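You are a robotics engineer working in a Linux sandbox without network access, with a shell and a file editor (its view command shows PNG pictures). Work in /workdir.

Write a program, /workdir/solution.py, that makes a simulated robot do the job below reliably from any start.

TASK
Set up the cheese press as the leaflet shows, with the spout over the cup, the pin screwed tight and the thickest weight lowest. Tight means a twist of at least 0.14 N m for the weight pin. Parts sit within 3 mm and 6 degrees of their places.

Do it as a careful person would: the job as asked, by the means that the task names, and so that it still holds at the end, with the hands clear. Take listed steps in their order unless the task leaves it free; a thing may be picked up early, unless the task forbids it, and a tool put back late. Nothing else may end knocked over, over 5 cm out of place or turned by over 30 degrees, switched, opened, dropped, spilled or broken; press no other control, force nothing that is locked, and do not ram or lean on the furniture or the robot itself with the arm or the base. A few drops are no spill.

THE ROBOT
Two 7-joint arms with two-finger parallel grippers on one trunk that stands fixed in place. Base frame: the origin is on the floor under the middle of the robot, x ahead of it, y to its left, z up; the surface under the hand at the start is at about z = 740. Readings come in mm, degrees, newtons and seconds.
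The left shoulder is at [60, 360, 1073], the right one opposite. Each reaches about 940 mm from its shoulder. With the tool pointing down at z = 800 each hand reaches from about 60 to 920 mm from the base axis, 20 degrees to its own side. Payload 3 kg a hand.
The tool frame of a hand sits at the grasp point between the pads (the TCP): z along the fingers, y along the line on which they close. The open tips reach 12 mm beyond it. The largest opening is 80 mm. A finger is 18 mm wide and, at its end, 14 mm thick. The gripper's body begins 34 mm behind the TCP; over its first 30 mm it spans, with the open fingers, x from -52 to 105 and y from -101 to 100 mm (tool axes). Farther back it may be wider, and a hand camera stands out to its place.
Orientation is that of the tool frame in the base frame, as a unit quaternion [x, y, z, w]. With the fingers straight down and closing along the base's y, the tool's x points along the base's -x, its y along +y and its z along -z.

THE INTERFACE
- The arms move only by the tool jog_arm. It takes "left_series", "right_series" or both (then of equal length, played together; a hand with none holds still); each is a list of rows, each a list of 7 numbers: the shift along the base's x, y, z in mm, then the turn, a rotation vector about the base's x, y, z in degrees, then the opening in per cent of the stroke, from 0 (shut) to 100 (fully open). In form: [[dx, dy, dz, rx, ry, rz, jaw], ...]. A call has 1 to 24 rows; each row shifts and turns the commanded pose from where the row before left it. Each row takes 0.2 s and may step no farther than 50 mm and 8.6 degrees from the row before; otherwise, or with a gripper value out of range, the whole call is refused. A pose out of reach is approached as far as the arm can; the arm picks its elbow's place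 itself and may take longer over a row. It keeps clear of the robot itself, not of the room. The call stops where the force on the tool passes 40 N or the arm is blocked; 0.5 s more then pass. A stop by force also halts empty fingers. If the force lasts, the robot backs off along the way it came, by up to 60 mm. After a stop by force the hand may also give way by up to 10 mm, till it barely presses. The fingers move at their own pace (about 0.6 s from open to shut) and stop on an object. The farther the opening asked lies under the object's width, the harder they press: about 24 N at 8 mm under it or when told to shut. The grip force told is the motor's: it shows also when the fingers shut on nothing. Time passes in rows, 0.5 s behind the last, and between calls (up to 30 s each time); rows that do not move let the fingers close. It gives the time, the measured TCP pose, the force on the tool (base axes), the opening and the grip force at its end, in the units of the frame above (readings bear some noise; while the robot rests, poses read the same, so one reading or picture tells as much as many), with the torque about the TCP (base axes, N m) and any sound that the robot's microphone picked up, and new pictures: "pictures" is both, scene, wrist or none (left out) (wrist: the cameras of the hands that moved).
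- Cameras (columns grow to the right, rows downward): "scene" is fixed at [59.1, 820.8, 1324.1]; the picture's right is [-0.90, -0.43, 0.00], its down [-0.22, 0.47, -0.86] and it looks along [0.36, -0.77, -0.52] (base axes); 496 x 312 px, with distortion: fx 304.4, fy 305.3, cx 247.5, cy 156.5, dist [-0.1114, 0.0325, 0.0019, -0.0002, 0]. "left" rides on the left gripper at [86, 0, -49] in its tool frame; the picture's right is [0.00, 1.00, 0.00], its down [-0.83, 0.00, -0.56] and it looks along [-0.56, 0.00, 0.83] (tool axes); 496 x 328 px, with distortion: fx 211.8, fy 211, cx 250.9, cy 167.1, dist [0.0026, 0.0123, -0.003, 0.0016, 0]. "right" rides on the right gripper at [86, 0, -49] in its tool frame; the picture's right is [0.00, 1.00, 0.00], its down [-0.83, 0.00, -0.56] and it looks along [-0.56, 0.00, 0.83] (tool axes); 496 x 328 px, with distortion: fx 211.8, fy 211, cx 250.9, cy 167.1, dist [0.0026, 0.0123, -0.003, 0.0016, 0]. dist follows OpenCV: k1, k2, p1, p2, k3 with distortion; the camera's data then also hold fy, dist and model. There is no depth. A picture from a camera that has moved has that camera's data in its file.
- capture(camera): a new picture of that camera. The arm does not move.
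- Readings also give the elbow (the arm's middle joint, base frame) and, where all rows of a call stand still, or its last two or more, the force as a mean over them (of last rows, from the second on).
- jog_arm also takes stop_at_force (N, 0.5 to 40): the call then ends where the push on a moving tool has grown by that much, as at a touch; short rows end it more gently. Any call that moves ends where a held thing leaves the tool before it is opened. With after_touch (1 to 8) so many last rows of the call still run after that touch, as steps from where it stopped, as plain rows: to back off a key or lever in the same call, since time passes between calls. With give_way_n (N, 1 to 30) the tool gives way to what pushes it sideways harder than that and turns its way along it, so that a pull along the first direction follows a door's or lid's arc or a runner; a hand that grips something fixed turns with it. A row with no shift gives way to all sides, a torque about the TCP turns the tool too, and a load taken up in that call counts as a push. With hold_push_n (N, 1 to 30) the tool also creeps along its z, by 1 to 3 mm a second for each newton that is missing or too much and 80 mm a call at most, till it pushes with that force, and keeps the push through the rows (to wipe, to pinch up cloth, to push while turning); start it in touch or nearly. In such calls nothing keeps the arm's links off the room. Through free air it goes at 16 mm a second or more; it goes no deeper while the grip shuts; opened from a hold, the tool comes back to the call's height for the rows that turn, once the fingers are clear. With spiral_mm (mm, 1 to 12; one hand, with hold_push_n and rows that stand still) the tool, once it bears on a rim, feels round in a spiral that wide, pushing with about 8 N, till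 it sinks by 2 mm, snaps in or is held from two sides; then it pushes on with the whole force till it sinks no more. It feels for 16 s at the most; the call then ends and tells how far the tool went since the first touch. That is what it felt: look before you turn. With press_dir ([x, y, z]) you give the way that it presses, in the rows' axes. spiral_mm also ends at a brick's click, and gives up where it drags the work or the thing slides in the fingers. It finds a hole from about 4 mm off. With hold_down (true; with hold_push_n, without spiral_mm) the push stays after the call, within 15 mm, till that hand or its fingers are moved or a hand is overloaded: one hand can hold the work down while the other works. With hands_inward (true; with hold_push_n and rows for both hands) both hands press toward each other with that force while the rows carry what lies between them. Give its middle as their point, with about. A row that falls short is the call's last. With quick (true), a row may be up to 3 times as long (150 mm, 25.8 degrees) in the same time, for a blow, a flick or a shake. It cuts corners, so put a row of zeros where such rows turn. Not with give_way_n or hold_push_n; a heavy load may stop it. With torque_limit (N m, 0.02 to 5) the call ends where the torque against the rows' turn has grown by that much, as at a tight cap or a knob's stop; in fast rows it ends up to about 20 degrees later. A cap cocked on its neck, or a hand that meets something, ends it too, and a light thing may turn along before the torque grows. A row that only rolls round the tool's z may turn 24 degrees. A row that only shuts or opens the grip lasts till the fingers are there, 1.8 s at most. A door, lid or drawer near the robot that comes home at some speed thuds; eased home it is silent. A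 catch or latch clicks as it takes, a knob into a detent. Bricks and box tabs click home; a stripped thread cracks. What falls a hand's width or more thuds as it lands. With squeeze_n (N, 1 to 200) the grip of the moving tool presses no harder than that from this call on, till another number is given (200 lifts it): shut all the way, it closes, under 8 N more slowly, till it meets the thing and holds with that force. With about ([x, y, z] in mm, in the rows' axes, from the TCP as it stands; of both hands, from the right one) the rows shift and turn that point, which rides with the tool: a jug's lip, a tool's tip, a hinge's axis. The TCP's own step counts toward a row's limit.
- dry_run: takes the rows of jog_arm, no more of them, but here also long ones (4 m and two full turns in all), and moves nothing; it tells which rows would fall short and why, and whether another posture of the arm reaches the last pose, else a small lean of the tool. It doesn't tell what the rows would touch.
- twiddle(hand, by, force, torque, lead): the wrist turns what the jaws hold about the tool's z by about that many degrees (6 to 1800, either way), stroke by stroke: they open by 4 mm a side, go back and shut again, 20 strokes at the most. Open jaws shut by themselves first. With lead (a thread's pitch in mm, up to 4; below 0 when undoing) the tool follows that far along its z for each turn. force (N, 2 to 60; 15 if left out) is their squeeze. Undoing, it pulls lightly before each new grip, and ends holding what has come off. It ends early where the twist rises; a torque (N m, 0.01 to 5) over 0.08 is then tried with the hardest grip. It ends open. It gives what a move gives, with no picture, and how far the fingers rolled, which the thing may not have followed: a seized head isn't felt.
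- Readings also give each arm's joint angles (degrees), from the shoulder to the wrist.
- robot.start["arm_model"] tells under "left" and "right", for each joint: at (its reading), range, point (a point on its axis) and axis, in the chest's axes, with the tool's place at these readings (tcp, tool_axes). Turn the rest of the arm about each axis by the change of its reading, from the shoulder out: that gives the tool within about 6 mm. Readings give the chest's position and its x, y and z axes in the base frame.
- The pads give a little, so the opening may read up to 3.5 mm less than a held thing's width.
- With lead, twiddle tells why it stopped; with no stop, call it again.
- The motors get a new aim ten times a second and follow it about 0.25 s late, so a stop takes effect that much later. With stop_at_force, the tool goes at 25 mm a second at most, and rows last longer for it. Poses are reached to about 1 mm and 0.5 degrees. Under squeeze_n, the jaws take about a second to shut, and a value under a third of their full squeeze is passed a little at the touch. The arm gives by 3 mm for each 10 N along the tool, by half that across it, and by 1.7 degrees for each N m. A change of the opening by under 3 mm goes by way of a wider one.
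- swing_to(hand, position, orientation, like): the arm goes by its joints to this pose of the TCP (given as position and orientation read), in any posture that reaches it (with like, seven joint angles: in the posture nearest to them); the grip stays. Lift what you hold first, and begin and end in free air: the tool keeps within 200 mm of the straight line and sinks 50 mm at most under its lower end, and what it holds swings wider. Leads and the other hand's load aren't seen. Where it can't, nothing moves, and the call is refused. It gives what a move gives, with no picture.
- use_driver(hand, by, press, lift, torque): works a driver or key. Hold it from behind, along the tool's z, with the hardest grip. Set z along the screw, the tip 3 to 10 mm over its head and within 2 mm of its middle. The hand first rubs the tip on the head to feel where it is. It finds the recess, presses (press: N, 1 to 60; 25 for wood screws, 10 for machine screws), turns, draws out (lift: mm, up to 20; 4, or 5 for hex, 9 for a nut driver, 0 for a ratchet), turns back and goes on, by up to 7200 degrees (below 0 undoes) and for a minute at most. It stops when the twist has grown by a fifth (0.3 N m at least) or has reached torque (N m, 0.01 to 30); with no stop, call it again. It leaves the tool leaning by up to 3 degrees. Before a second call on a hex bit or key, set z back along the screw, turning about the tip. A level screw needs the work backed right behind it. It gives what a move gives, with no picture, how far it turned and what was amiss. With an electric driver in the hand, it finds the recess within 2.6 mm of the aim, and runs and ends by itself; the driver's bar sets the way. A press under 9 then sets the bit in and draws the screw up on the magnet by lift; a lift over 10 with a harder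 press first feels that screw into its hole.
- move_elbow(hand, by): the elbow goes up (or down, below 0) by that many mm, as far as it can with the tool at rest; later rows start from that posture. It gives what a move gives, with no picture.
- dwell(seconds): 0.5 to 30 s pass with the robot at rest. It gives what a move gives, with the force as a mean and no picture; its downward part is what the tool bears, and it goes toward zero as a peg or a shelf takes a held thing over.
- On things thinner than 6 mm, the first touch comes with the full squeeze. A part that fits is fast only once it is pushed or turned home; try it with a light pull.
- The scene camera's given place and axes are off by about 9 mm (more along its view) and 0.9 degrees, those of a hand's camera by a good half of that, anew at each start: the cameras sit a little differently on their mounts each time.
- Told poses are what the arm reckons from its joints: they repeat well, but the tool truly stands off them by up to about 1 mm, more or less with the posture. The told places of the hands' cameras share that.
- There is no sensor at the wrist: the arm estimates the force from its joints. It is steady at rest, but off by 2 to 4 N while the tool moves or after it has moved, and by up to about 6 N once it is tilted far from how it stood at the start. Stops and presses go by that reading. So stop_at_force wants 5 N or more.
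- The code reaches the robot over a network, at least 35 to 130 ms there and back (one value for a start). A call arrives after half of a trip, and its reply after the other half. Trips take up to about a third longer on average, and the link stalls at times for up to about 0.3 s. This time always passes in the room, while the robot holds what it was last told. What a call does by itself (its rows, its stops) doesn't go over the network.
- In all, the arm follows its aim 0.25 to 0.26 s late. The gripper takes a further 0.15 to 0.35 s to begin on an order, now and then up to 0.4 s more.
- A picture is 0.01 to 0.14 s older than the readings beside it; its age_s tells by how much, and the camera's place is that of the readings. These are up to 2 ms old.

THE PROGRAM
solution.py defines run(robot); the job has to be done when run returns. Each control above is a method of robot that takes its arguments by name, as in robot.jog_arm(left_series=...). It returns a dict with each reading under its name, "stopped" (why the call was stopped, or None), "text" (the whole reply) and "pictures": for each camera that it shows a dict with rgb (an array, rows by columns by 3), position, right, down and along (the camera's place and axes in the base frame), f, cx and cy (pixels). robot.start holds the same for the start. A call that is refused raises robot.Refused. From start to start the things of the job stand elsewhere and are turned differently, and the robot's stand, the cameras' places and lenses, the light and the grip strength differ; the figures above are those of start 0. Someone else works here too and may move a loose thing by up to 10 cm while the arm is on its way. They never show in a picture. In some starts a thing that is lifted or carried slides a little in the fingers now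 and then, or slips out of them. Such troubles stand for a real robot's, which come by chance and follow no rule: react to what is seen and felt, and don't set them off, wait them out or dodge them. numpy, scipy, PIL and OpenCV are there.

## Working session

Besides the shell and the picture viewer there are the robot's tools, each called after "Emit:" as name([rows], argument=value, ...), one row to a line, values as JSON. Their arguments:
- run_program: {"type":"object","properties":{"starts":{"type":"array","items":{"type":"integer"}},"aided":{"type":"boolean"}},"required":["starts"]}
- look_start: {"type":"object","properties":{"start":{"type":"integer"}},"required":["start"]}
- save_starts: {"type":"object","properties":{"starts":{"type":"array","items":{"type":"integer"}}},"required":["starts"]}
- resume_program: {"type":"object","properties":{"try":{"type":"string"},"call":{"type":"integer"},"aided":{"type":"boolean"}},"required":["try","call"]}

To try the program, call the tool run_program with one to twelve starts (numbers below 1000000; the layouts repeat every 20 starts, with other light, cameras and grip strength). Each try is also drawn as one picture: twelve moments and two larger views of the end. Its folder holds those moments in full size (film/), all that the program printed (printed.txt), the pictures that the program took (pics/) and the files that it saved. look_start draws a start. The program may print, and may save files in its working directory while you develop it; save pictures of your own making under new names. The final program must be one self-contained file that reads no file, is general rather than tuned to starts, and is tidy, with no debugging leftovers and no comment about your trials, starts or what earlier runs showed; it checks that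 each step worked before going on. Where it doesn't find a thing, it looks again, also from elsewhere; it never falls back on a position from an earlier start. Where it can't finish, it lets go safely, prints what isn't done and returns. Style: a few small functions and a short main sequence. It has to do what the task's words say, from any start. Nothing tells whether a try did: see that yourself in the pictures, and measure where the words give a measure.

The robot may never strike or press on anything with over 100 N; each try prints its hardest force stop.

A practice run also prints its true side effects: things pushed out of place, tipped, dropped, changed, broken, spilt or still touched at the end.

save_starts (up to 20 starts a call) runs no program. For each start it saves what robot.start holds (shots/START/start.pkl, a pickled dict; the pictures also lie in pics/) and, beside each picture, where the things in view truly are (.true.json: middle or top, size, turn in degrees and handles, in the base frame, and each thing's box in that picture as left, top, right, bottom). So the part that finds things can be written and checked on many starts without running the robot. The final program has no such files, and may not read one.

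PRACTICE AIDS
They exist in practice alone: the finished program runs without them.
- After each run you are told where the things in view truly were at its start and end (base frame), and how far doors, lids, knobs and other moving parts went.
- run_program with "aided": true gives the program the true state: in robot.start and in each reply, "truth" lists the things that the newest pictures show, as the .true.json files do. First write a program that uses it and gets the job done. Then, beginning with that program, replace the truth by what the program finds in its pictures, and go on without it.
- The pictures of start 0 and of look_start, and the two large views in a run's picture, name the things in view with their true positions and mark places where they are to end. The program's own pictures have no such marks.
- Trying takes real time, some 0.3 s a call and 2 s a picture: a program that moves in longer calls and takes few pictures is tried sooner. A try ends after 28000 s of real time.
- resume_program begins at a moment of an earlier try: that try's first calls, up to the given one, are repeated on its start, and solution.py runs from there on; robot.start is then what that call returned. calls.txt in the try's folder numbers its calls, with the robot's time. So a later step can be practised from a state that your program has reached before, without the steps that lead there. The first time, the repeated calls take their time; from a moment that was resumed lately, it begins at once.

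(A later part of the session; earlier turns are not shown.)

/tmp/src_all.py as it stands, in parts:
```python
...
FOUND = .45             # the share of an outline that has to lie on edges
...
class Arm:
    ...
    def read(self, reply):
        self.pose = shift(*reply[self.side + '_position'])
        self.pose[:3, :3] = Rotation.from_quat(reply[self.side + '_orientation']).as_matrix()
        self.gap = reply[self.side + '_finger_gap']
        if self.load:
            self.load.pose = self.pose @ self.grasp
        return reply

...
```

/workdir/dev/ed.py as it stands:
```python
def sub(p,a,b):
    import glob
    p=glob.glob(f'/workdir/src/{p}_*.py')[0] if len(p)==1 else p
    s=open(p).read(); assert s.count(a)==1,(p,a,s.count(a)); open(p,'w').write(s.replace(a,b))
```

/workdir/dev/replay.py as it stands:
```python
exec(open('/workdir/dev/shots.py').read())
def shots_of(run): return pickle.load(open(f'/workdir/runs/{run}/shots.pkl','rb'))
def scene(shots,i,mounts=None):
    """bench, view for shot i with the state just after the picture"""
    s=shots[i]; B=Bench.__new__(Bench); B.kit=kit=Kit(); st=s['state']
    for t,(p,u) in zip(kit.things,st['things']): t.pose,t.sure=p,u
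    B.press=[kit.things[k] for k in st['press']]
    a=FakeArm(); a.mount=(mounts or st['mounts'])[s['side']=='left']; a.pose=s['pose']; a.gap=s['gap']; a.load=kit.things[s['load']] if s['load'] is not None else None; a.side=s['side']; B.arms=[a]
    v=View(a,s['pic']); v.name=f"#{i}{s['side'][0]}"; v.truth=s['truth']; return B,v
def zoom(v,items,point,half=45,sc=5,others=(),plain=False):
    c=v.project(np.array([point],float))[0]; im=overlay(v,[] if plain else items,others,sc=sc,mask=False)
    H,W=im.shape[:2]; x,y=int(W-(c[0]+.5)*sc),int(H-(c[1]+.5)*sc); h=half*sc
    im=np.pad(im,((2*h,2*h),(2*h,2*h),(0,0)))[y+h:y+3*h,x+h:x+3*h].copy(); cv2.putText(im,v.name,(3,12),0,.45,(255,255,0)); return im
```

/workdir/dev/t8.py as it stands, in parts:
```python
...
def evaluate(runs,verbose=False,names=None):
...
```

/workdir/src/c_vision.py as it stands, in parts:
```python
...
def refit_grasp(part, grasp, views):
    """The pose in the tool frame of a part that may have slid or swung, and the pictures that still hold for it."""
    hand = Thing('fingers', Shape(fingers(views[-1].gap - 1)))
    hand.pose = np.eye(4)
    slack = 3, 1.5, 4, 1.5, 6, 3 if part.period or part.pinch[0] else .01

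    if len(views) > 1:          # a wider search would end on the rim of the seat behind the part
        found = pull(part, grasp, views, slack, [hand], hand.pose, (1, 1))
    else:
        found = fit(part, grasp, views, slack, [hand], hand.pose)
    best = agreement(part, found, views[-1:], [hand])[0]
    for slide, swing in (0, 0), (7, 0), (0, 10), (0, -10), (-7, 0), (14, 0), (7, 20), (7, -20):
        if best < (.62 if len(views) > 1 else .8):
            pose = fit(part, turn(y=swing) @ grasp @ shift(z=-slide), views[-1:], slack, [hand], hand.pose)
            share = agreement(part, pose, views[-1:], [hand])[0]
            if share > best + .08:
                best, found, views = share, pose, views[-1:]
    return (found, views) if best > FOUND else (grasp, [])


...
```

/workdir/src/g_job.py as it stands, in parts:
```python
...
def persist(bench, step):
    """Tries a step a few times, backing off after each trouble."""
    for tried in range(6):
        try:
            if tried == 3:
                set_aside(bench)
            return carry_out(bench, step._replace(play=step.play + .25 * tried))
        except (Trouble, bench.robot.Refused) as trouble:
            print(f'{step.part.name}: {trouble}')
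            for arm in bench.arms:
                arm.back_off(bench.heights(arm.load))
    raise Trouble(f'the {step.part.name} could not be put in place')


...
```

```bash
cd /workdir && cat dev/t8.py; cat dev/hooks.py; cat dev/build.sh; cat dev/end.py; ls runs; cat dev/t15.py
```

```text
exec(open('/workdir/dev/replay.py').read())
def evaluate(runs,verbose=False,names=None):
  R={}
  for run in runs:
    S=shots_of(run); last=None
    for i,s in enumerate(S):
        if s['load'] is None: last=None; continue
        if names and KIT.things[s['load']].name not in names: continue
        B,v=scene2(S,i); t=B.arms[0].load
        if last!=s['load']: g,vs=s['grasp0'],[]
        last=s['load']
        g2,vs=refit_grasp(t,g,vs[-2:]+[prep(B,v).from_tool()]); d=g2@inverse(g); g=g2
        pose=v.tool@g; m=middle(t,pose)
        c=[x for x in s['truth'] or [] if x['name']==NAMES[t.name]]
        if not c: continue
        x=min(c,key=lambda x:length(m-x['centre'])); e=m-x['centre']
        final=i+1<len(S) and (S[i+1]['load'] is None or S[i+1]['pose'][2,3]>s['pose'][2,3])
        if final: R.setdefault(t.name,[]).append(np.r_[e,length(rotvec(d)),(e-base_err(B,v,s))@v.tool[:3,:3],agreement(t,g,[v.from_tool()])[0]])
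        if verbose: print(run,i,t.name,len(vs),'d',d[:3,3],rotvec(d),'err',e,'*' if final else '')
  for k,e in R.items(): e=np.array(e); print(f'{k:14s} n={len(e)} rms xy {np.sqrt((e[:,:2]**2).sum(1).mean()):.2f} max {length(e[:,:2]).max():.2f} z {e[:,2].mean():.2f}+-{e[:,2].std():.2f} last turn {np.sort(e[:,3])[-3:]} tool bias {e[:,4:7].mean(0)} sd {e[:,4:7].std(0)} share {e[:,7].mean():.2f}')
KIT=Kit()
def base_err(B,v,s):
    c=[x for x in s['truth'] if x['name']=='press base']; b=B.kit.base
    return middle(b,b.pose)-c[0]['centre'] if c else 0
def scene2(shots,i):
    s=shots[i]; B=Bench.__new__(Bench); B.kit=kit=KIT; st=s['state']
    for t,(p,u) in zip(kit.things,st['things']): t.pose,t.sure=p,u
    B.press=[kit.things[k] for k in st['press']]
    a=FakeArm(); a.mount=st['mounts'][s['side']=='left']; a.pose=s['pose']; a.gap=s['gap']; a.load=kit.things[s['load']] if s['load'] is not None else None; a.side=s['side']; B.arms=[a]
    v=View(a,s['pic']); v.name=f"#{i}{s['side'][0]}"; v.truth=s['truth']; return B,v
def prep(B,v): return v
RUNS=[os.path.basename(r) for r in sorted(glob.glob('/workdir/runs/014*'))]
if __name__=='__main__': evaluate(sys.argv[1:] or RUNS)


# ---------------------------------------------------------------- dev hooks
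import pickle,time,os
np.set_printoptions(precision=1,suppress=True,linewidth=200)
NAMES={'base':'press base','tray':'drip tray','mould':'filled cheese mould','follower':'mould follower','pusher':'pusher block','plate':'press plate','pin':'weight pin','cup':'whey cup','post':'guide post','thick weight':'thick weight','medium weight':'medium weight','thin weight':'thin weight','board':'parts board','leaflet':'leaflet'}
class D: t0=time.time(); calls=0; truth=None; log=None; shots=[]; bench=None; simt=0; spent=0
def log(*a):
    if D.log is None: D.log=open('log.txt','w')
    print(f'[{D.calls} {D.simt:.0f}s {time.time()-D.t0:.0f}r]',*a,file=D.log,flush=True)
def show(p): return 'None' if p is None else f"{p[:3,3]} h{heading(p):.1f} t{tilt(p):.1f}"
def vs_truth(t):
    c=[x for x in D.truth or [] if x['name']==NAMES.get(t.name)]
    if not c or t.pose is None: return ''
    m=moved(t.pose,t.shape.middle[None])[0]; x=min(c,key=lambda x:length((m-x['centre'])[:2]))
    return f"err={m-x['centre']} tilt {x['tilt']}"+(f" yaw {wrapped(heading(t.pose)-90-x['yaw'],t.period):.1f}" if t.period else '')
class Spy:
    def __init__(s,r): s._r=r; s.start=r.start; s.Refused=r.Refused
    def __getattr__(s,name):
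        f=getattr(s._r,name)
        def g(**k):
            t=time.time(); r=f(**k); D.spent+=time.time()-t; D.calls+=1; D.simt=r.get('time',D.simt)
            if name=='capture':
                tr=r.get('truth'); D.truth=tr['things'] if isinstance(tr,dict) else tr; D.pic=r['pictures'][k['camera']]
            side=k.get('hand') or ('left' if 'left_series' in k else 'right')
            if name!='capture' and (r.get('stopped') or name!='jog_arm' or 'spiral_mm' in k or 'torque_limit' in k or 'sound' in r['text'].lower()):
                log('  ',name,{a:b for a,b in k.items() if 'series' not in a},'STOP',r.get('stopped'),r[side+'_position'],'F',r[side+'_force'],'T',r[side+'_torque'],'gap',r[side+'_finger_gap'],' | '.join(l for l in r['text'].split('\n') if not l.startswith(('left_','right_','time','chest')))[:400])
            D.last=r
            return r
        return g
def wrap(owner,name,after,before=None):
    f=owner[name] if isinstance(owner,dict) else getattr(owner,name)
    def g(*a,**k):
        b=before(*a,**k) if before else None
        r=f(*a,**k); after(r,b,*a,**k); return r
    if isinstance(owner,dict): owner[name]=g
    else: setattr(owner,name,g)
def state(b): return dict(things=[(t.pose,t.sure) for t in b.kit.things],press=[b.kit.things.index(t) for t in b.press],mounts=[a.mount for a in b.arms],openings=[a.opening for a in b.arms])
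def _look(v,g0,arm):
    b=D.bench; D.shots.append(dict(call=D.calls,side=arm.side,pose=arm.pose,gap=arm.gap,pic=D.pic,truth=D.truth,state=state(b),load=b.kit.things.index(arm.load) if arm.load else None,grasp0=g0))
    if arm.load:
        d=arm.grasp@inverse(g0); v.mask_fingers(); sh=agreement(arm.load,arm.load.pose,[v]); v.mask(arm.load.shape.faces,arm.load.pose)
        log(f'  #{len(D.shots)-1} inhand',arm.load.name,'d',d[:3,3],rotvec(d),'%.2f %d'%sh,vs_truth(arm.load))
wrap(Arm,'look',_look,lambda arm:arm.grasp)
wrap(Bench,'confirm',lambda r,p,b,t,vs:log(f'  #{len(D.shots)-1} confirm',t.name,r,show(t.pose),'d',(t.pose-p)[:3,3],'%.2f %d'%agreement(t,t.pose,vs[-1:],b.others(t)),vs_truth(t)),lambda b,t,vs:t.pose)
wrap(Bench,'search',lambda r,p,b,t,vs,*a,**k:log('  search',t.name,len(vs),r,show(t.pose),'%.2f %d'%agreement(t,t.pose,vs,b.others(t)) if r else '',vs_truth(t)))
wrap(Bench,'calibrate',lambda r,p,b,arm:log('calibrated',arm.side,len(r),arm.mount[:3,3],rotvec(arm.mount).round(2).tolist(),show(b.kit.base.pose)))
wrap(Bench,'approach',lambda r,p,b,arm,t,aim,h:r or log('  approach again'))
wrap(Arm,'take',lambda r,p,arm,part:log('  took',part.name,arm.gap))
wrap(Arm,'insert',lambda r,p,arm,goal,e:log('  inserted',r,'off',(arm.pose-goal)[:3,3],'F',D.last[arm.side+'_force']))
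wrap(globals(),'plan',lambda r,p,b,s:log(' plan',s.part.name,'direct' if r[0] is s else 'VIA '+show(r[0].goal()),r[1].side,'pitch %.0f'%tilt(r[2]@DOWN)))
def _placed(r,p,b,arm,s):
    off=inverse(s.support.pose@s.seat)@s.part.pose; log(' placed',s.part.name,show(off),s.met())
wrap(globals(),'place',_placed)
def _persist(b,s):
    log('STEP',s.part.name,f'(robot calls took {D.spent:.0f}r)'); pickle.dump(dict(state(b),start={k:v for k,v in b.robot.start.items() if k!='pictures'}),open(f'state_{D.calls}.pkl','wb'))
wrap(globals(),'persist',lambda *a:None,_persist)
_print=print
def print(*a,**k):
    _print(*a,**k)
    if 'file' not in k: log('PRINT',*a)
_init=Bench.__init__
def _bench(self,robot): D.bench=self; _init(self,robot)
Bench.__init__=_bench
_run=run
RESUME=None
def run(robot):
    spy=Spy(robot)
    if RESUME:
        st=pickle.load(open(RESUME,'rb')); spy.start={**st['start'],**robot.start}; D.calls=int(RESUME.split('_')[-1][:-4])
        L=leaflet_steps; globals()['leaflet_steps']=lambda kit:[s for s in L(kit) if kit.things.index(s.part) not in st['press']]
        def survey(b):
            for t,(p,s) in zip(b.kit.things,st['things']): t.pose,t.sure=p,s
            b.press=[b.kit.things[i] for i in st['press']]
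            for a,m,o in zip(b.arms,st['mounts'],st['openings']): a.mount,a.opening=m,o
        Bench.survey=survey
    try: _run(spy)
    finally:
        log('END',f'(robot calls took {D.spent:.0f}r)'); pickle.dump(D.shots,open('shots.pkl','wb'))
#!/bin/sh
# usage: build.sh [extra files]
cd /workdir && cat src/[a-z]_*.py "$@" > solution.py && python3 -m py_compile solution.py && wc -l solution.py
"""end truth from the last pictures' truth of aided runs, in the true base frame"""
import pickle,sys,glob,numpy as np
np.set_printoptions(precision=1,suppress=True,linewidth=200)
for r in sorted(sum([glob.glob(f'/workdir/runs/{a}*') for a in sys.argv[1:]],[])):
    S=pickle.load(open(r+'/shots.pkl','rb')); T={}
    for s in S[-3:]:
        tr=s['truth'] or []
        for n in {x['name'] for x in tr}:
            c=[x for x in tr if x['name']==n]
            if len(c)>=len(T.get(n,[])): T[n]=c
    if 'press base' not in T: print(r,'no base'); continue
    b=T['press base'][0]; a=np.radians(b['yaw']+90); R=np.array([[np.cos(a),np.sin(a)],[-np.sin(a),np.cos(a)]])
    def loc(x): return R@(np.array(x['centre'][:2])-b['centre'][:2])-[34.5,0]
    out=[]
    for n,want,z in [('whey cup',(-103.5,0),765),('drip tray',(-18,0),800),('filled cheese mould',(0,0),834),('mould follower',(0,0),866),('pusher block',(0,0),879),('press plate',(0,0),922),('weight pin',(0,0),962),('thick weight',(0,0),928),('medium weight',(0,0),952),('thin weight',(0,0),967)]:
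        if n not in T: out.append(n.split()[-1]+' ?'); continue
        x=T[n][0]; d=np.linalg.norm(loc(x)-want)
        out.append(f"{n.split()[-1 if 'weight' not in n or 'pin' in n else 0]} {d:.1f}"+(f"/z{x['centre'][2]-z:+.0f}" if x['centre'][2]!=z else '')+(f"/t{x['tilt']}" if x['tilt'] else '')+(f"/y{(x['yaw']-b['yaw']+90)%180-90:.0f}" if n in('drip tray','press plate') else ''))
    out.append('posts '+','.join(f"{np.linalg.norm(abs(loc(x))-[45,75]):.1f}"+(f"/t{x['tilt']}" if x['tilt'] else '')+(f"/z{x['centre'][2]-854:+.0f}" if x['centre'][2]!=854 else '') for x in T.get('guide post',[])))
    print(r.split('/')[-1],' '.join(out))
002_start1
003_start17
004_start17
005_start4
006_start13
007_start18
008_start18
009_start18
010_start18
011_start18
012_start1
012_start8
013_start18
014_start1
014_start10
014_start12
014_start17
014_start6
014_start8
015_start12
015_start20
015_start22
015_start23
015_start24
015_start25
015_start27
015_start29
015_start31
015_start35
016_start40
016_start42
016_start43
016_start44
016_start45
016_start47
016_start49
016_start53
016_start54
016_start56
exec(open('/workdir/dev/t8.py').read().replace("if __name__=='__main__'","if 0"))
S=shots_of(sys.argv[1]); T=[]
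for i in map(int,sys.argv[2:]):
    B,v=scene2(S,i); t=B.arms[0].load; s=S[i]; c=middle(t,t.pose); half=int(t.shape.radius*211/length(c-v.pose[:3,3])*1.1); sc=max(1,round(150/half))
    for items,plain in (([],True),([(t,s['pose']@s['grasp0'])],False),([(t,t.pose)],False)):
        T.append(cv2.resize(zoom(v,items,c,half,sc,plain=plain),(300,300)))
n=len(T)//3; sheet([T[3*j+k] for k in range(3) for j in range(n)],n)
```

```bash
cd /workdir && grep -n "STEP pin" runs/016_start49/log.txt; awk '/STEP pin/{f=1} f' runs/016_start49/log.txt | cut -c1-200 | head -120
```

```text
265:[579 1029s 2111r] STEP pin (robot calls took 1381r)
[579 1029s 2111r] STEP pin (robot calls took 1381r)
[579 1029s 2111r]  plan pin direct right pitch 0
[584 1043s 2123r]   #141 confirm pin True [ 575.8 -446.2  745.9] h-0.0 t0.0 d [-0.3  0.2 -1.1] 0.69 123 err=[-0.2 -0.2 -2.1] tilt 0
[588 1049s 2128r]   #142 confirm pin True [ 575.8 -446.2  746.1] h-0.0 t0.0 d [0.1 0.  0.2] 0.60 173 err=[-0.2 -0.2 -1.9] tilt 0
[591 1053s 2133r]   #143 confirm pin True [ 574.7 -445.9  747.9] h-0.0 t0.0 d [-1.1  0.3  1.7] 0.73 294 err=[-1.2  0.1 -0.1] tilt 0
[595 1060s 2140r]   took pin 23.1
[597 1064s 2147r] DROP pin at [ 592.7 -234.1  998.9] height 216
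[600 1068s 2152r] PRINT pin: it slipped out of the fingers
[608 1080s 2171r]   search pin 3 True [ 594.2 -238.1  749.4] h0.0 t0.0 0.76 276 err=[-0.8 -1.1  1.4] tilt 0
[608 1080s 2172r]  plan pin direct right pitch 10
[610 1086s 2179r]   #147 confirm pin True [ 593.5 -238.6  749.1] h0.0 t0.0 d [-0.6 -0.5 -0.4] 0.67 155 err=[-1.5 -1.6  1.1] tilt 0
[614 1093s 2186r]   #148 confirm pin True [ 593.7 -238.   747.3] h0.0 t0.0 d [ 0.1  0.6 -1.8] 0.63 185 err=[-1.3 -1.  -0.7] tilt 0
[617 1097s 2191r]   #149 confirm pin True [ 593.7 -238.1  747.3] h0.0 t0.0 d [-0.  -0.1  0. ] 0.77 254 err=[-1.4 -1.1 -0.7] tilt 0
[621 1104s 2201r]   took pin 23.1
[624 1109s 2212r]   #150 inhand pin d [-0.4  1.1 -0.5] [ 0.2  0.2 -0. ] 0.77 254 err=[-1.2 -0.1 -0.5] tilt 0
[624 1109s 2212r]   #150 confirm plate True [550.5 -82.9 898.2] h-179.7 t0.1 d [-2.2  0.5 -0.9] 0.77 1173 err=[-0.6 -0.9 -0.8] tilt 0 yaw 0.3
[627 1113s 2219r]   #151 inhand pin d [-3.7 -0.5  0.8] [ 0.8  9.7 -0. ] 0.80 246 err=[ 0.4 -0.3  0. ] tilt 0
[627 1113s 2219r]   #151 confirm plate True [550.4 -83.1 898.1] h-179.7 t0.2 d [-0.1 -0.2 -0. ] 0.89 1415 err=[-0.7 -1.1 -0.9] tilt 0 yaw 0.3
[627 1113s 2219r]   approach again
[630 1116s 2225r]   #152 inhand pin d [ 0.6 -0.3 -1.1] [ 0.4  0.3 -0. ] 0.67 246 err=[-0.   0.6  0. ] tilt 10
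[630 1116s 2225r]   #152 confirm plate True [550.4 -82.8 898.1] h-179.8 t0.2 d [0.1 0.3 0. ] 0.84 1088 err=[-0.7 -0.8 -0.9] tilt 0 yaw 0.2
[633 1120s 2233r]   #153 inhand pin d [-1.   0.8  0.7] [-0.6  0.1  0. ] 0.71 246 err=[0.4 0.8 0.4] tilt 10
[633 1120s 2233r]   #153 confirm plate True [550.3 -83.  898.1] h-179.8 t0.2 d [-0.1 -0.2 -0.1] 0.78 1236 err=[-0.8 -1.1 -0.9] tilt 0 yaw 0.2
[636 1124s 2240r]    jog_arm {'stop_at_force': 6} STOP stopped in row 6 (right hand): the force on the tool changed by as much as was asked; the commanded pose now lies on the row's line, as far along
[637 1125s 2243r]    jog_arm {'stop_at_force': 6} STOP stopped in row 3 (right hand): the force on the tool changed by as much as was asked; the commanded pose now lies on the row's line, as far along
[638 1126s 2245r]   inserted False off [ 0.4  0.6 16. ] F [-1.8, -0.7, -1.4]
[641 1128s 2250r]   #154 inhand pin d [-1.6 -0.4  0.9] [-0.3  3.   0. ] 0.74 198 err=[1.4 0.6 0. ] tilt 11
[641 1128s 2250r]   #154 confirm plate True [550.5 -82.4 897.7] h-179.8 t0.3 d [ 0.2  0.6 -0.3] 0.84 1094 err=[-0.6 -0.5 -1.3] tilt 0 yaw 0.2
[644 1132s 2257r]   #155 inhand pin d [-1.7 -0.3  0.1] [-1.   2.2  0. ] 0.73 195 err=[ 1.4  1.9 -0.4] tilt 14
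[644 1132s 2257r]   #155 confirm plate True [550.3 -82.8 898.1] h-179.8 t0.3 d [-0.2 -0.3  0.4] 0.79 1243 err=[-0.8 -0.8 -0.9] tilt 0 yaw 0.2
[647 1136s 2264r]    jog_arm {'stop_at_force': 6} STOP stopped in row 6 (right hand): the force on the tool changed by as much as was asked; the commanded pose now lies on the row's line, as far along
[648 1138s 2267r]    jog_arm {'stop_at_force': 6} STOP stopped in row 3 (right hand): the force on the tool changed by as much as was asked; the commanded pose now lies on the row's line, as far along
[649 1139s 2270r]   inserted False off [-0.1  0.  15.7] F [-2.1, 1.9, -0.6]
[652 1142s 2276r]   #156 inhand pin d [ 2.   1.1 -0.8] [ 0.3 -3.1 -0. ] 0.81 204 err=[ 1.6 -0.7  0.1] tilt 16
[652 1142s 2276r]   #156 confirm plate True [551.3 -82.6 898.1] h-180.0 t0.3 d [1.  0.2 0. ] 0.88 953 err=[ 0.2 -0.6 -0.9] tilt 0 yaw 0.0
[655 1146s 2282r]   #157 inhand pin d [-1.8 -0.6  1.2] [ 1.6  4.5 -0. ] 0.78 197 err=[ 2.7 -0.2 -0.4] tilt 13
[655 1146s 2282r]   #157 confirm plate True [550.9 -82.5 898.2] h-179.9 t0.4 d [-0.4  0.   0. ] 0.80 1768 err=[-0.3 -0.5 -0.9] tilt 0 yaw 0.1
[658 1150s 2289r]    jog_arm {'stop_at_force': 6} STOP stopped in row 5 (right hand): the force on the tool changed by as much as was asked; the commanded pose now lies on the row's line, as far along
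[659 1151s 2291r]    jog_arm {'stop_at_force': 6} STOP stopped in row 3 (right hand): the force on the tool changed by as much as was asked; the commanded pose now lies on the row's line, as far along
[660 1152s 2293r]   inserted False off [ 0.9 -0.6 15.9] F [-0.5, 1.0, -1.3]
[663 1156s 2301r]   #158 inhand pin d [-0.6 -0.7  0.3] [-1.9 -0.2  0. ] 0.61 195 err=[ 1.8  2.8 -0.2] tilt 17
[663 1156s 2301r]   #158 confirm plate True [550.6 -82.4 898.1] h179.9 t0.3 d [-0.3  0.2 -0.1] 0.82 875 err=[-0.6 -0.4 -0.9] tilt 0 yaw -0.1
[666 1160s 2307r]   #159 inhand pin d [-0.4 -0.1  0.1] [-0.5  1.1  0. ] 0.64 194 err=[ 1.8  2.7 -0.2] tilt 17
[666 1160s 2307r]   #159 confirm plate True [550.6 -82.7 897.9] h-179.9 t0.3 d [ 0.  -0.3 -0.2] 0.80 1026 err=[-0.5 -0.8 -1.1] tilt 0 yaw 0.1
[669 1164s 2313r]    jog_arm {'stop_at_force': 6} STOP stopped in row 6 (right hand): the force on the tool changed by as much as was asked; the commanded pose now lies on the row's line, as far along
[670 1165s 2315r]    jog_arm {'stop_at_force': 6} STOP stopped in row 3 (right hand): the force on the tool changed by as much as was asked; the commanded pose now lies on the row's line, as far along
[671 1166s 2318r]   inserted False off [-0.4  0.5 15.8] F [-1.7, 0.5, -1.1]
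[674 1170s 2325r]   #160 inhand pin d [ 0.3  0.3 -0.2] [-0.5  0.5  0. ] 0.78 204 err=[ 3.  -0.8 -0.3] tilt 18
[674 1170s 2325r]   #160 confirm plate True [551.9 -82.3 898.1] h-179.9 t0.3 d [1.3 0.4 0.1] 0.89 915 err=[ 0.7 -0.3 -0.9] tilt 0 yaw 0.1
[677 1173s 2331r]   #161 inhand pin d [ 2.5  0.5 -0.6] [ 1.3 -6.1 -0.1] 0.78 197 err=[ 2.4 -0.6 -0. ] tilt 19
[677 1173s 2331r]   #161 confirm plate True [551.7 -82.2 898. ] h-179.9 t0.4 d [-0.2  0.1 -0. ] 0.83 1712 err=[ 0.5 -0.2 -1. ] tilt 0 yaw 0.1
[680 1177s 2338r]    jog_arm {'stop_at_force': 6} STOP stopped in row 6 (right hand): the force on the tool changed by as much as was asked; the commanded pose now lies on the row's line, as far along
[681 1178s 2341r]    jog_arm {'stop_at_force': 6} STOP stopped in row 3 (right hand): the force on the tool changed by as much as was asked; the commanded pose now lies on the row's line, as far along
[682 1179s 2344r]   inserted False off [ 0.  -0.6 15.7] F [-2.9, 1.3, -2.1]
[685 1183s 2351r]   #162 inhand pin d [-2.3 -0.7  1. ] [-1.   4.8 -0.1] 0.67 195 err=[ 1.9  1.8 -0.7] tilt 12
[685 1183s 2351r]   #162 confirm plate True [551.1 -82.1 897.8] h-180.0 t0.3 d [-0.6  0.1 -0.3] 0.85 931 err=[-1.  -1.1 -1.2] tilt 0 yaw 0.0
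[688 1187s 2358r]   #163 inhand pin d [-0.  0.  0.] [-0.4  1.3  0. ] 0.77 204 err=[ 2.   2.2 -0.1] tilt 18
[688 1187s 2358r]   #163 confirm plate True [550.9 -82.1 898. ] h-180.0 t0.3 d [-0.2 -0.1  0.2] 0.83 1170 err=[-1.2 -1.2 -1. ] tilt 0 yaw 0.0
[688 1187s 2358r]   approach again
[688 1187s 2358r] PRINT pin: it does not go in
[692 1192s 2368r]   #164 inhand pin d [-0.1 -0.1 -0. ] [-0.1  0.3  0. ] 0.69 204 err=[ 3.4 -0.6 -0.1] tilt 18
[692 1192s 2368r]   #164 confirm plate True [551.8 -82.2 898. ] h-180.0 t0.3 d [ 1.  -0.1  0. ] 0.87 864 err=[-0.3 -1.2 -1. ] tilt 0 yaw 0.0
[695 1196s 2375r]   #165 inhand pin d [-0.5 -0.1 -0.1] [0.  1.5 0. ] 0.75 204 err=[ 2.9 -1.2 -0.4] tilt 19
[695 1196s 2375r]   #165 confirm plate True [551.6 -82.2 898.2] h-179.9 t0.4 d [-0.2 -0.   0.2] 0.82 1726 err=[-0.5 -1.2 -0.8] tilt 0 yaw 0.1
[698 1200s 2382r]    jog_arm {'stop_at_force': 6} STOP stopped in row 5 (right hand): the force on the tool changed by as much as was asked; the commanded pose now lies on the row's line, as far along
[699 1201s 2385r]    jog_arm {'stop_at_force': 6} STOP stopped in row 3 (right hand): the force on the tool changed by as much as was asked; the commanded pose now lies on the row's line, as far along
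[700 1202s 2388r]   inserted False off [ 0.5 -0.5 15.7] F [-2.6, 1.2, -2.2]
[703 1206s 2396r]   #166 inhand pin d [ 0.8 -0.   0.1] [ 0.2 -2.  -0. ] 0.64 204 err=[ 0.6  2.4 -0.4] tilt 20
[703 1206s 2396r]   #166 confirm plate True [551.  -81.6 897.7] h179.8 t0.3 d [-0.6  0.7 -0.5] 0.82 758 err=[-1.1 -0.6 -1.3] tilt 0 yaw -0.2
[706 1210s 2403r]   #167 inhand pin d [ 0.2  0.2 -0.1] [ 0.1 -0.3 -0. ] 0.76 204 err=[0.2 2.6 0.1] tilt 18
[706 1210s 2403r]   #167 confirm plate True [551.  -81.8 898. ] h180.0 t0.2 d [ 0.  -0.3  0.3] 0.69 995 err=[-1.  -0.9 -1. ] tilt 0 yaw -0.0
[709 1214s 2410r]    jog_arm {'stop_at_force': 6} STOP stopped in row 6 (right hand): the force on the tool changed by as much as was asked; the commanded pose now lies on the row's line, as far along
[710 1215s 2414r]    jog_arm {'stop_at_force': 6} STOP stopped in row 3 (right hand): the force on the tool changed by as much as was asked; the commanded pose now lies on the row's line, as far along
[711 1216s 2416r]   inserted False off [ 0.3 -0.1 15.8] F [-0.3, 1.9, -1.3]
[714 1220s 2425r]   #168 inhand pin d [ 2.3  0.2 -0.7] [ 1.3 -5.  -0. ] 0.82 205 err=[ 1.6 -0.8  0.1] tilt 18
[714 1220s 2425r]   #168 confirm plate True [552.  -82.  897.9] h179.9 t0.2 d [ 1.  -0.2 -0.1] 0.87 883 err=[-0.1 -1.  -1.1] tilt 0 yaw -0.1
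[717 1224s 2432r]   #169 inhand pin d [ 0.4  0.1 -0.3] [ 0.1 -0.7 -0. ] 0.75 204 err=[ 1.4 -0.1  0.4] tilt 13
[717 1224s 2432r]   #169 confirm plate True [551.6 -81.8 898.1] h-179.9 t0.4 d [-0.4  0.2  0.2] 0.77 2177 err=[-0.5 -0.8 -0.9] tilt 0 yaw 0.1
[720 1228s 2441r]    jog_arm {'stop_at_force': 6} STOP stopped in row 5 (right hand): the force on the tool changed by as much as was asked; the commanded pose now lies on the row's line, as far along
[721 1229s 2444r]    jog_arm {'stop_at_force': 6} STOP stopped in row 3 (right hand): the force on the tool changed by as much as was asked; the commanded pose now lies on the row's line, as far along
[722 1230s 2446r]   inserted False off [ 0.   0.2 16.1] F [-1.8, -0.5, -1.0]
[725 1234s 2455r]   #170 inhand pin d [-0.2  0.5 -0.1] [ 0.2 -1.   0. ] 0.69 196 err=[0.2 1.1 0.6] tilt 12
[725 1234s 2455r]   #170 confirm plate True [551.5 -81.3 898. ] h180.0 t0.3 d [-0.1  0.5 -0.1] 0.88 924 err=[-0.6 -0.3 -1. ] tilt 0 yaw -0.0
[728 1238s 2462r]   #171 inhand pin d [ 0.1 -0.  -0.1] [0.1 0.  0. ] 0.75 196 err=[0.6 1.  0.8] tilt 11
[728 1238s 2462r]   #171 confirm plate True [551.2 -81.6 898.2] h180.0 t0.3 d [-0.3 -0.3  0.2] 0.82 1004 err=[-0.9 -0.7 -0.8] tilt 0 yaw -0.0
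[731 1241s 2469r]    jog_arm {'stop_at_force': 6} STOP stopped in row 6 (right hand): the force on the tool changed by as much as was asked; the commanded pose now lies on the row's line, as far along
[732 1242s 2472r]    jog_arm {'stop_at_force': 6} STOP stopped in row 3 (right hand): the force on the tool changed by as much as was asked; the commanded pose now lies on the row's line, as far along
[733 1243s 2475r]   inserted False off [-0.4 -0.2 16.3] F [-2.0, 0.9, -0.7]
[736 1246s 2481r]   #172 inhand pin d [ 0.6  0.3 -0.4] [0.2 0.1 0. ] 0.67 197 err=[-0.4  0.5  0.3] tilt 11
[736 1246s 2481r]   #172 confirm plate True [551.2 -81.3 898. ] h179.9 t0.3 d [ 0.   0.3 -0.2] 0.88 1059 err=[-0.9 -0.3 -1. ] tilt 0 yaw -0.1
[739 1250s 2488r]   #173 inhand pin d [ 0.1 -0.1  0. ] [ 0.  -0.5  0. ] 0.55 200 err=[-0.1  0.3  0.1] tilt 11
[739 1250s 2489r]   #173 confirm plate True [551.1 -81.2 898. ] h179.9 t0.4 d [-0.1  0.   0. ] 0.80 1158 err=[-1.  -0.3 -1. ] tilt 0 yaw -0.1
[742 1254s 2496r]    jog_arm {'stop_at_force': 6} STOP stopped in row 6 (right hand): the force on the tool changed by as much as was asked; the commanded pose now lies on the row's line, as far along
[743 1255s 2500r]    jog_arm {'stop_at_force': 6} STOP stopped in row 3 (right hand): the force on the tool changed by as much as was asked; the commanded pose now lies on the row's line, as far along
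[744 1256s 2503r]   inserted False off [ 0.1 -0.7 15.4] F [-1.7, 2.3, -1.6]
[747 1258s 2508r]   #174 inhand pin d [ 0.3 -0.3 -0.3] [ 0.1  0.4 -0. ] 0.66 200 err=[0.1 0.5 0.7] tilt 11
[747 1258s 2508r]   #174 confirm plate True [551.4 -81.3 898. ] h179.9 t0.4 d [ 0.2 -0.  -0. ] 0.86 1067 err=[-0.8 -0.3 -1. ] tilt 0 yaw -0.1
[750 1262s 2516r]   #175 inhand pin d [-0.6  0.2  0.8] [-0.  -0.8  0. ] 0.69 251 err=[0.2 0.6 0.1] tilt 11
[750 1262s 2516r]   #175 confirm plate True [551.2 -81.1 898.1] h179.9 t0.3 d [-0.2  0.2  0.1] 0.86 1189 err=[-0.9 -0.1 -0.9] tilt 0 yaw -0.1
[753 1266s 2523r]    jog_arm {'stop_at_force': 6} STOP stopped in row 6 (right hand): the force on the tool changed by as much as was asked; the commanded pose now lies on the row's line, as far along
[754 1268s 2527r]    jog_arm {'stop_at_force': 6} STOP stopped in row 3 (right hand): the force on the tool changed by as much as was asked; the commanded pose now lies on the row's line, as far along
[755 1269s 2529r]   inserted False off [ 0.7 -0.5 15.4] F [-2.7, 1.2, -1.0]
[758 1271s 2535r]   #176 inhand pin d [-1.4 -0.1  0.4] [-0.2  3.3  0. ] 0.76 196 err=[1.4 1.4 0.2] tilt 11
[758 1271s 2535r]   #176 confirm plate True [551.5 -80.6 898. ] h179.9 t0.3 d [ 0.3  0.5 -0.1] 0.81 1068 err=[-0.6 -0.6 -1. ] tilt 0 yaw -0.1
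[761 1275s 2542r]   #177 inhand pin d [-0.3 -0.1  0.1] [0.1 0.6 0. ] 0.73 198 err=[ 1.2  0.9 -0.1] tilt 14
[761 1275s 2542r]   #177 confirm plate True [551.4 -80.8 898.1] h179.8 t0.4 d [-0.1 -0.2  0.1] 0.80 1201 err=[-0.8 -0.8 -0.9] tilt 0 yaw -0.2
[764 1279s 2550r]    jog_arm {'stop_at_force': 6} STOP stopped in row 6 (right hand): the force on the tool changed by as much as was asked; the commanded pose now lies on the row's line, as far along
[765 1280s 2553r]    jog_arm {'stop_at_force': 6} STOP stopped in row 3 (right hand): the force on the tool changed by as much as was asked; the commanded pose now lies on the row's line, as far along
[766 1281s 2555r]   inserted False off [ 0.2 -0.6 15.5] F [-0.6, 1.1, -1.0]
[766 1281s 2555r] PRINT pin: it does not go in
[769 1286s 2565r]   #178 inhand pin d [ 5.4 -0.  -2. ] [1.2 5.3 0.1] 0.64 226 err=[-3.6  0.2 -0.4] tilt 14
[769 1286s 2565r]   #178 confirm board True [485.4 201.4 740. ] h-1.9 t0.0 d [0. 0. 0.] 0.93 579 err=[ 0.4 -0.6 -4. ] tilt 0 yaw 0.1
[772 1290s 2572r]   #179 inhand pin d [-4.3 -0.3  1.2] [-1.3 -7.3  0. ] 0.74 205 err=[ 1.7 -0.4  0.9] tilt 19
[772 1290s 2572r]   #179 confirm board True [485.4 201.4 740. ] h-1.9 t0.0 d [0. 0. 0.] 0.88 516 err=[ 0.4 -0.6 -4. ] tilt 0 yaw 0.1
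[774 1294s 2579r]    jog_arm {'stop_at_force': 7} STOP stopped in row 10 (right hand): the force on the tool changed by as much as was asked; the commanded pose now lies on the row's line, as far alon
[776 1295s 2582r]   #180 inhand pin d [ 4.9 -0.1 -0.2] [ -0.3 -11.5   0. ] 0.79 253 err=[-0.6 -0.1 -0.2] tilt 12
[776 1295s 2582r]   #180 confirm board True [485.4 201.4 740. ] h-1.9 t0.0 d [0. 0. 0.] 0.88 449 err=[ 0.4 -0.6 -4. ] tilt 0 yaw 0.1
[776 1295s 2582r]   approach again
[779 1300s 2592r]   #181 inhand pin d [ 0.4  0.1 -0.1] [ 0.1 -0.   0. ] 0.64 264 err=[-1.  -1.5 -0.5] tilt 0
[779 1300s 2592r]   #181 confirm board True [485.4 201.4 740. ] h-1.9 t0.0 d [0. 0. 0.] 0.59 503 err=[ 0.4 -0.6 -4. ] tilt 0 yaw 0.1
```

```bash
cd /workdir && export OMP_NUM_THREADS=1 && time python3 dev/t8.py $(ls runs | grep -E '^01[45]') 016_start49
```

```text
cup            n=18 rms xy 1.07 max 1.74 z 0.36+-0.70 last turn [0.35 0.37 0.42] tool bias [-0.37  0.17 -0.21] sd [0.7  0.45 0.5 ] share 0.81
post           n=74 rms xy 1.10 max 2.63 z 0.36+-0.72 last turn [0.48 0.51 0.91] tool bias [ 0.06  0.17 -0.16] sd [0.71 0.51 0.53] share 0.81
tray           n=25 rms xy 1.59 max 2.72 z 1.64+-1.68 last turn [0.28 0.38 0.55] tool bias [ 0.1   0.12 -1.24] sd [0.6  0.63 1.77] share 0.63
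mould          n=16 rms xy 1.39 max 2.14 z 0.70+-0.55 last turn [0.39 0.43 0.77] tool bias [ 0.01  0.07 -0.81] sd [0.76 0.5  0.59] share 0.81
follower       n=17 rms xy 1.04 max 1.64 z 0.16+-0.69 last turn [0.66 0.7  0.91] tool bias [-0.27  0.71 -0.14] sd [1.01 1.   0.99] share 0.62
pusher         n=16 rms xy 1.05 max 1.90 z 0.05+-0.72 last turn [0.38 0.39 0.43] tool bias [ 0.04  0.47 -0.14] sd [0.7  0.74 0.88] share 0.71
plate          n=16 rms xy 1.55 max 2.76 z 0.34+-0.60 last turn [0.23 0.3  0.32] tool bias [-0.64  0.46 -0.35] sd [0.6  0.7  0.42] share 0.67
pin            n=31 rms xy 2.03 max 3.83 z -0.07+-0.56 last turn [3.14 4.76 9.7 ] tool bias [-1.16  0.61  0.77] sd [1.37 0.99 0.91] share 0.63
thick weight   n=15 rms xy 1.10 max 2.14 z 0.15+-0.69 last turn [0.2  0.25 0.86] tool bias [-0.12  0.3   0.09] sd [0.9  0.82 0.76] share 0.74
medium weight  n=15 rms xy 1.03 max 1.50 z 0.20+-0.55 last turn [0.24 0.31 0.42] tool bias [0.21 0.51 0.02] sd [0.87 0.91 0.76] share 0.72
thin weight    n=15 rms xy 1.10 max 1.80 z 0.38+-0.62 last turn [0.23 0.24 0.25] tool bias [-0.12  0.27 -0.07] sd [0.93 0.94 0.78] share 0.68
real	0m48.840s
user	0m48.789s
sys	0m0.648s
```

```bash
cd /workdir && export OMP_NUM_THREADS=1 && cat > /tmp/e.py <<'EOF'
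exec(open('/workdir/dev/ed.py').read())
sub('c','''    slack = 3, 1.5, 4, 1.5, 6, 3 if part.period or part.pinch[0] else .01

''','''    slack = 3, 1.5, 4, 1.5, part.shape.radius / 16, 3 if part.period or part.pinch[0] else .01
''')
sub('c','''    for slide, swing in (0, 0), (7, 0), (0, 10), (0, -10), (-7, 0), (14, 0), (7, 20), (7, -20):
        if best < (.62 if len(views) > 1 else .8):
''','''    for slide, swing in (0, 0), (7, 0), (-7, 0), (14, 0), (0, 10), (0, -10), (7, 20), (7, -20):
        if best < (FOUND if swing else .62 if len(views) > 1 else .8):
''')
sub('c',"            if share > best + .08:\n                best, found, views","            if share > best + (.16 if swing else .08):\n                best, found, views")
sub('g','if tried == 3:','if tried in (2, 4):')
EOF
python3 /tmp/e.py && sh dev/build.sh && python3 dev/t8.py $(ls runs | grep -E '^01[45]') 016_start49; cat > /tmp/f.py <<'EOF'
exec(open('/workdir/dev/t8.py').read().replace("if __name__=='__main__'","if 0"))
evaluate(['016_start49'],True,['pin'])
EOF
python3 /tmp/f.py | head -40
```

```text
1307 solution.py
cup            n=18 rms xy 1.07 max 1.72 z 0.36+-0.70 last turn [0.36 0.36 0.39] tool bias [-0.37  0.17 -0.21] sd [0.7  0.45 0.49] share 0.81
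post           n=74 rms xy 1.10 max 2.63 z 0.36+-0.72 last turn [0.48 0.51 0.9 ] tool bias [ 0.06  0.17 -0.16] sd [0.71 0.51 0.53] share 0.81
tray           n=25 rms xy 1.59 max 2.72 z 1.64+-1.68 last turn [0.29 0.37 0.56] tool bias [ 0.1   0.12 -1.24] sd [0.6  0.62 1.77] share 0.63
mould          n=16 rms xy 1.39 max 2.13 z 0.70+-0.55 last turn [0.41 0.44 0.92] tool bias [ 0.01  0.07 -0.8 ] sd [0.76 0.5  0.59] share 0.81
follower       n=17 rms xy 1.04 max 1.64 z 0.16+-0.70 last turn [0.62 0.7  0.88] tool bias [-0.27  0.7  -0.15] sd [1.01 1.   1.  ] share 0.62
pusher         n=16 rms xy 1.05 max 1.90 z 0.05+-0.72 last turn [0.36 0.38 0.39] tool bias [ 0.04  0.47 -0.14] sd [0.7  0.75 0.88] share 0.71
plate          n=16 rms xy 1.55 max 2.76 z 0.37+-0.61 last turn [0.23 0.29 0.32] tool bias [-0.62  0.48 -0.38] sd [0.61 0.68 0.43] share 0.67
pin            n=31 rms xy 1.24 max 1.93 z -0.35+-0.65 last turn [0.5  0.6  0.69] tool bias [0.62 0.68 0.31] sd [1.28 1.06 0.5 ] share 0.70
thick weight   n=15 rms xy 1.10 max 2.14 z 0.15+-0.69 last turn [0.19 0.25 0.78] tool bias [-0.12  0.29  0.09] sd [0.9  0.82 0.76] share 0.74
medium weight  n=15 rms xy 1.03 max 1.50 z 0.20+-0.55 last turn [0.22 0.31 0.42] tool bias [0.21 0.51 0.02] sd [0.87 0.91 0.76] share 0.72
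thin weight    n=15 rms xy 1.10 max 1.79 z 0.38+-0.62 last turn [0.23 0.23 0.24] tool bias [-0.13  0.27 -0.07] sd [0.93 0.94 0.78] share 0.68
016_start49 150 pin 1 d [-0.3   1.13 -0.52] [0.17 0.16 0.  ] err [-1.24 -0.15 -0.46] 
016_start49 151 pin 1 d [ 0.28 -0.8   0.68] [ 0.23  0.17 -0.  ] err [-0.94 -1.3  -0.78] *
016_start49 152 pin 1 d [ 0.68 -0.2  -1.12] [ 0.19 -0.18  0.  ] err [-1.02 -0.4  -1.  ] 
016_start49 153 pin 1 d [-0.5   0.61  0.54] [-0.49  0.01  0.  ] err [-0.8  -0.74 -0.61] *
016_start49 154 pin 2 d [-0.08  0.1   0.04] [ 0.12 -0.02 -0.  ] err [-0.77 -1.31 -0.53] 
016_start49 155 pin 1 d [-0.12  0.03 -0.6 ] [-0.1  -0.04 -0.  ] err [-1.72 -0.7  -1.  ] *
016_start49 156 pin 1 d [-0.13  0.66  0.11] [ 0.07  0.25 -0.  ] err [-0.86 -0.71 -0.84] 
016_start49 157 pin 1 d [-0.01 -1.02  0.29] [ 0.08 -0.19 -0.  ] err [-0.74 -0.37 -0.75] *
016_start49 158 pin 2 d [ 0.35  0.15 -0.12] [ 0.1  -0.13 -0.  ] err [-0.59 -0.95 -0.93] 
016_start49 159 pin 3 d [ 0.13  0.18 -0.08] [ 0.14  0.05 -0.  ] err [-0.89 -1.26 -0.95] *
016_start49 160 pin 3 d [ 0.04  0.18 -0.03] [ 0.04  0.04 -0.  ] err [-1.38 -0.72 -1.08] 
016_start49 161 pin 3 d [-0.62  0.06  0.24] [-0.35  0.05  0.  ] err [-0.14 -0.58 -0.97] *
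016_start49 162 pin 3 d [-0.12 -0.01  0.15] [ 0.07 -0.04 -0.  ] err [-0.72 -1.06 -1.05] 
016_start49 163 pin 3 d [ 0.13 -0.05  0.02] [ 0.04 -0.02 -0.  ] err [-0.29 -0.63 -0.69] *
016_start49 164 pin 3 d [ 0.1  -0.03 -0.08] [-0.02 -0.14 -0.  ] err [-0.38 -0.23 -0.79] 
016_start49 165 pin 3 d [ 0.24 -0.05 -0.18] [-0.07 -0.36  0.  ] err [-1.11 -0.77 -1.1 ] *
016_start49 166 pin 3 d [-0.07 -0.08 -0.02] [ 0.14  0.12 -0.  ] err [-1.03 -1.1  -0.96] 
016_start49 167 pin 3 d [0.1  0.02 0.01] [ 0.07  0.41 -0.  ] err [-1.31 -0.95 -0.48] *
016_start49 168 pin 3 d [-0.09 -0.04  0.16] [ 0.05  0.26 -0.  ] err [-0.85 -0.57 -0.9 ] 
016_start49 169 pin 3 d [ 0.01 -0.03 -0.11] [-0.08 -0.1  -0.  ] err [-0.82  0.07 -0.38] *
016_start49 170 pin 3 d [-0.03 -0.04  0.03] [-0.09 -0.06 -0.  ] err [-1.09 -1.1  -0.43] 
016_start49 171 pin 3 d [-0.01  0.05 -0.05] [-0.08  0.    0.  ] err [-0.72 -1.05 -0.12] *
016_start49 172 pin 3 d [-0.06  0.18  0.  ] [ 0.22  0.15 -0.  ] err [-1.26 -0.91 -0.8 ] 
016_start49 173 pin 3 d [ 0.01 -0.04  0.02] [-0.09  0.01 -0.  ] err [-1.02 -1.13 -0.91] *
016_start49 174 pin 3 d [ 0.19 -0.03 -0.27] [-0.04 -0.13  0.  ] err [-0.89 -0.64 -0.25] 
016_start49 175 pin 3 d [-0.2  -0.09  0.29] [-0.11  0.08  0.  ] err [-1.14 -1.28 -0.62] *
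016_start49 176 pin 3 d [ 0.03 -0.   -0.12] [-0.16  0.16  0.  ] err [-0.69 -0.83 -0.35] 
016_start49 177 pin 3 d [0.01 0.14 0.1 ] [ 0.11 -0.22 -0.  ] err [-1.03 -1.23 -0.81] 
016_start49 178 pin 3 d [ 0.13  0.1  -0.07] [ 0.07 -0.02 -0.  ] err [ 0.19  0.17 -0.17] 
016_start49 179 pin 1 d [-0.38 -0.38  0.67] [-0.11  0.18  0.  ] err [-0.04 -0.04 -0.17] 
016_start49 180 pin 2 d [-0.06 -0.02 -0.  ] [ 0.16  0.05 -0.  ] err [-0.39 -0.01 -0.53] *
016_start49 181 pin 3 d [-0.04  0.04 -0.07] [ 0.09  0.37 -0.  ] err [-0.77 -1.16 -0.84] 
016_start49 182 pin 3 d [ 0.85  0.12 -0.58] [ 0.01 -0.6  -0.  ] err [-1.03 -0.85 -0.14] *
016_start49 183 pin 3 d [ 0.23 -0.06 -0.07] [-0.04 -0.37  0.  ] err [-1.37 -0.58 -0.82] 
016_start49 184 pin 3 d [-0.57 -0.1   0.15] [-0.06  0.43  0.  ] err [-1.02 -0.84 -0.44] *
pin            n=16 rms xy 1.29 max 1.86 z -0.65+-0.29 last turn [0.43 0.5  0.6 ] tool bias [1.46 1.15 0.54] sd [0.43 0.46 0.22] share 0.69
```

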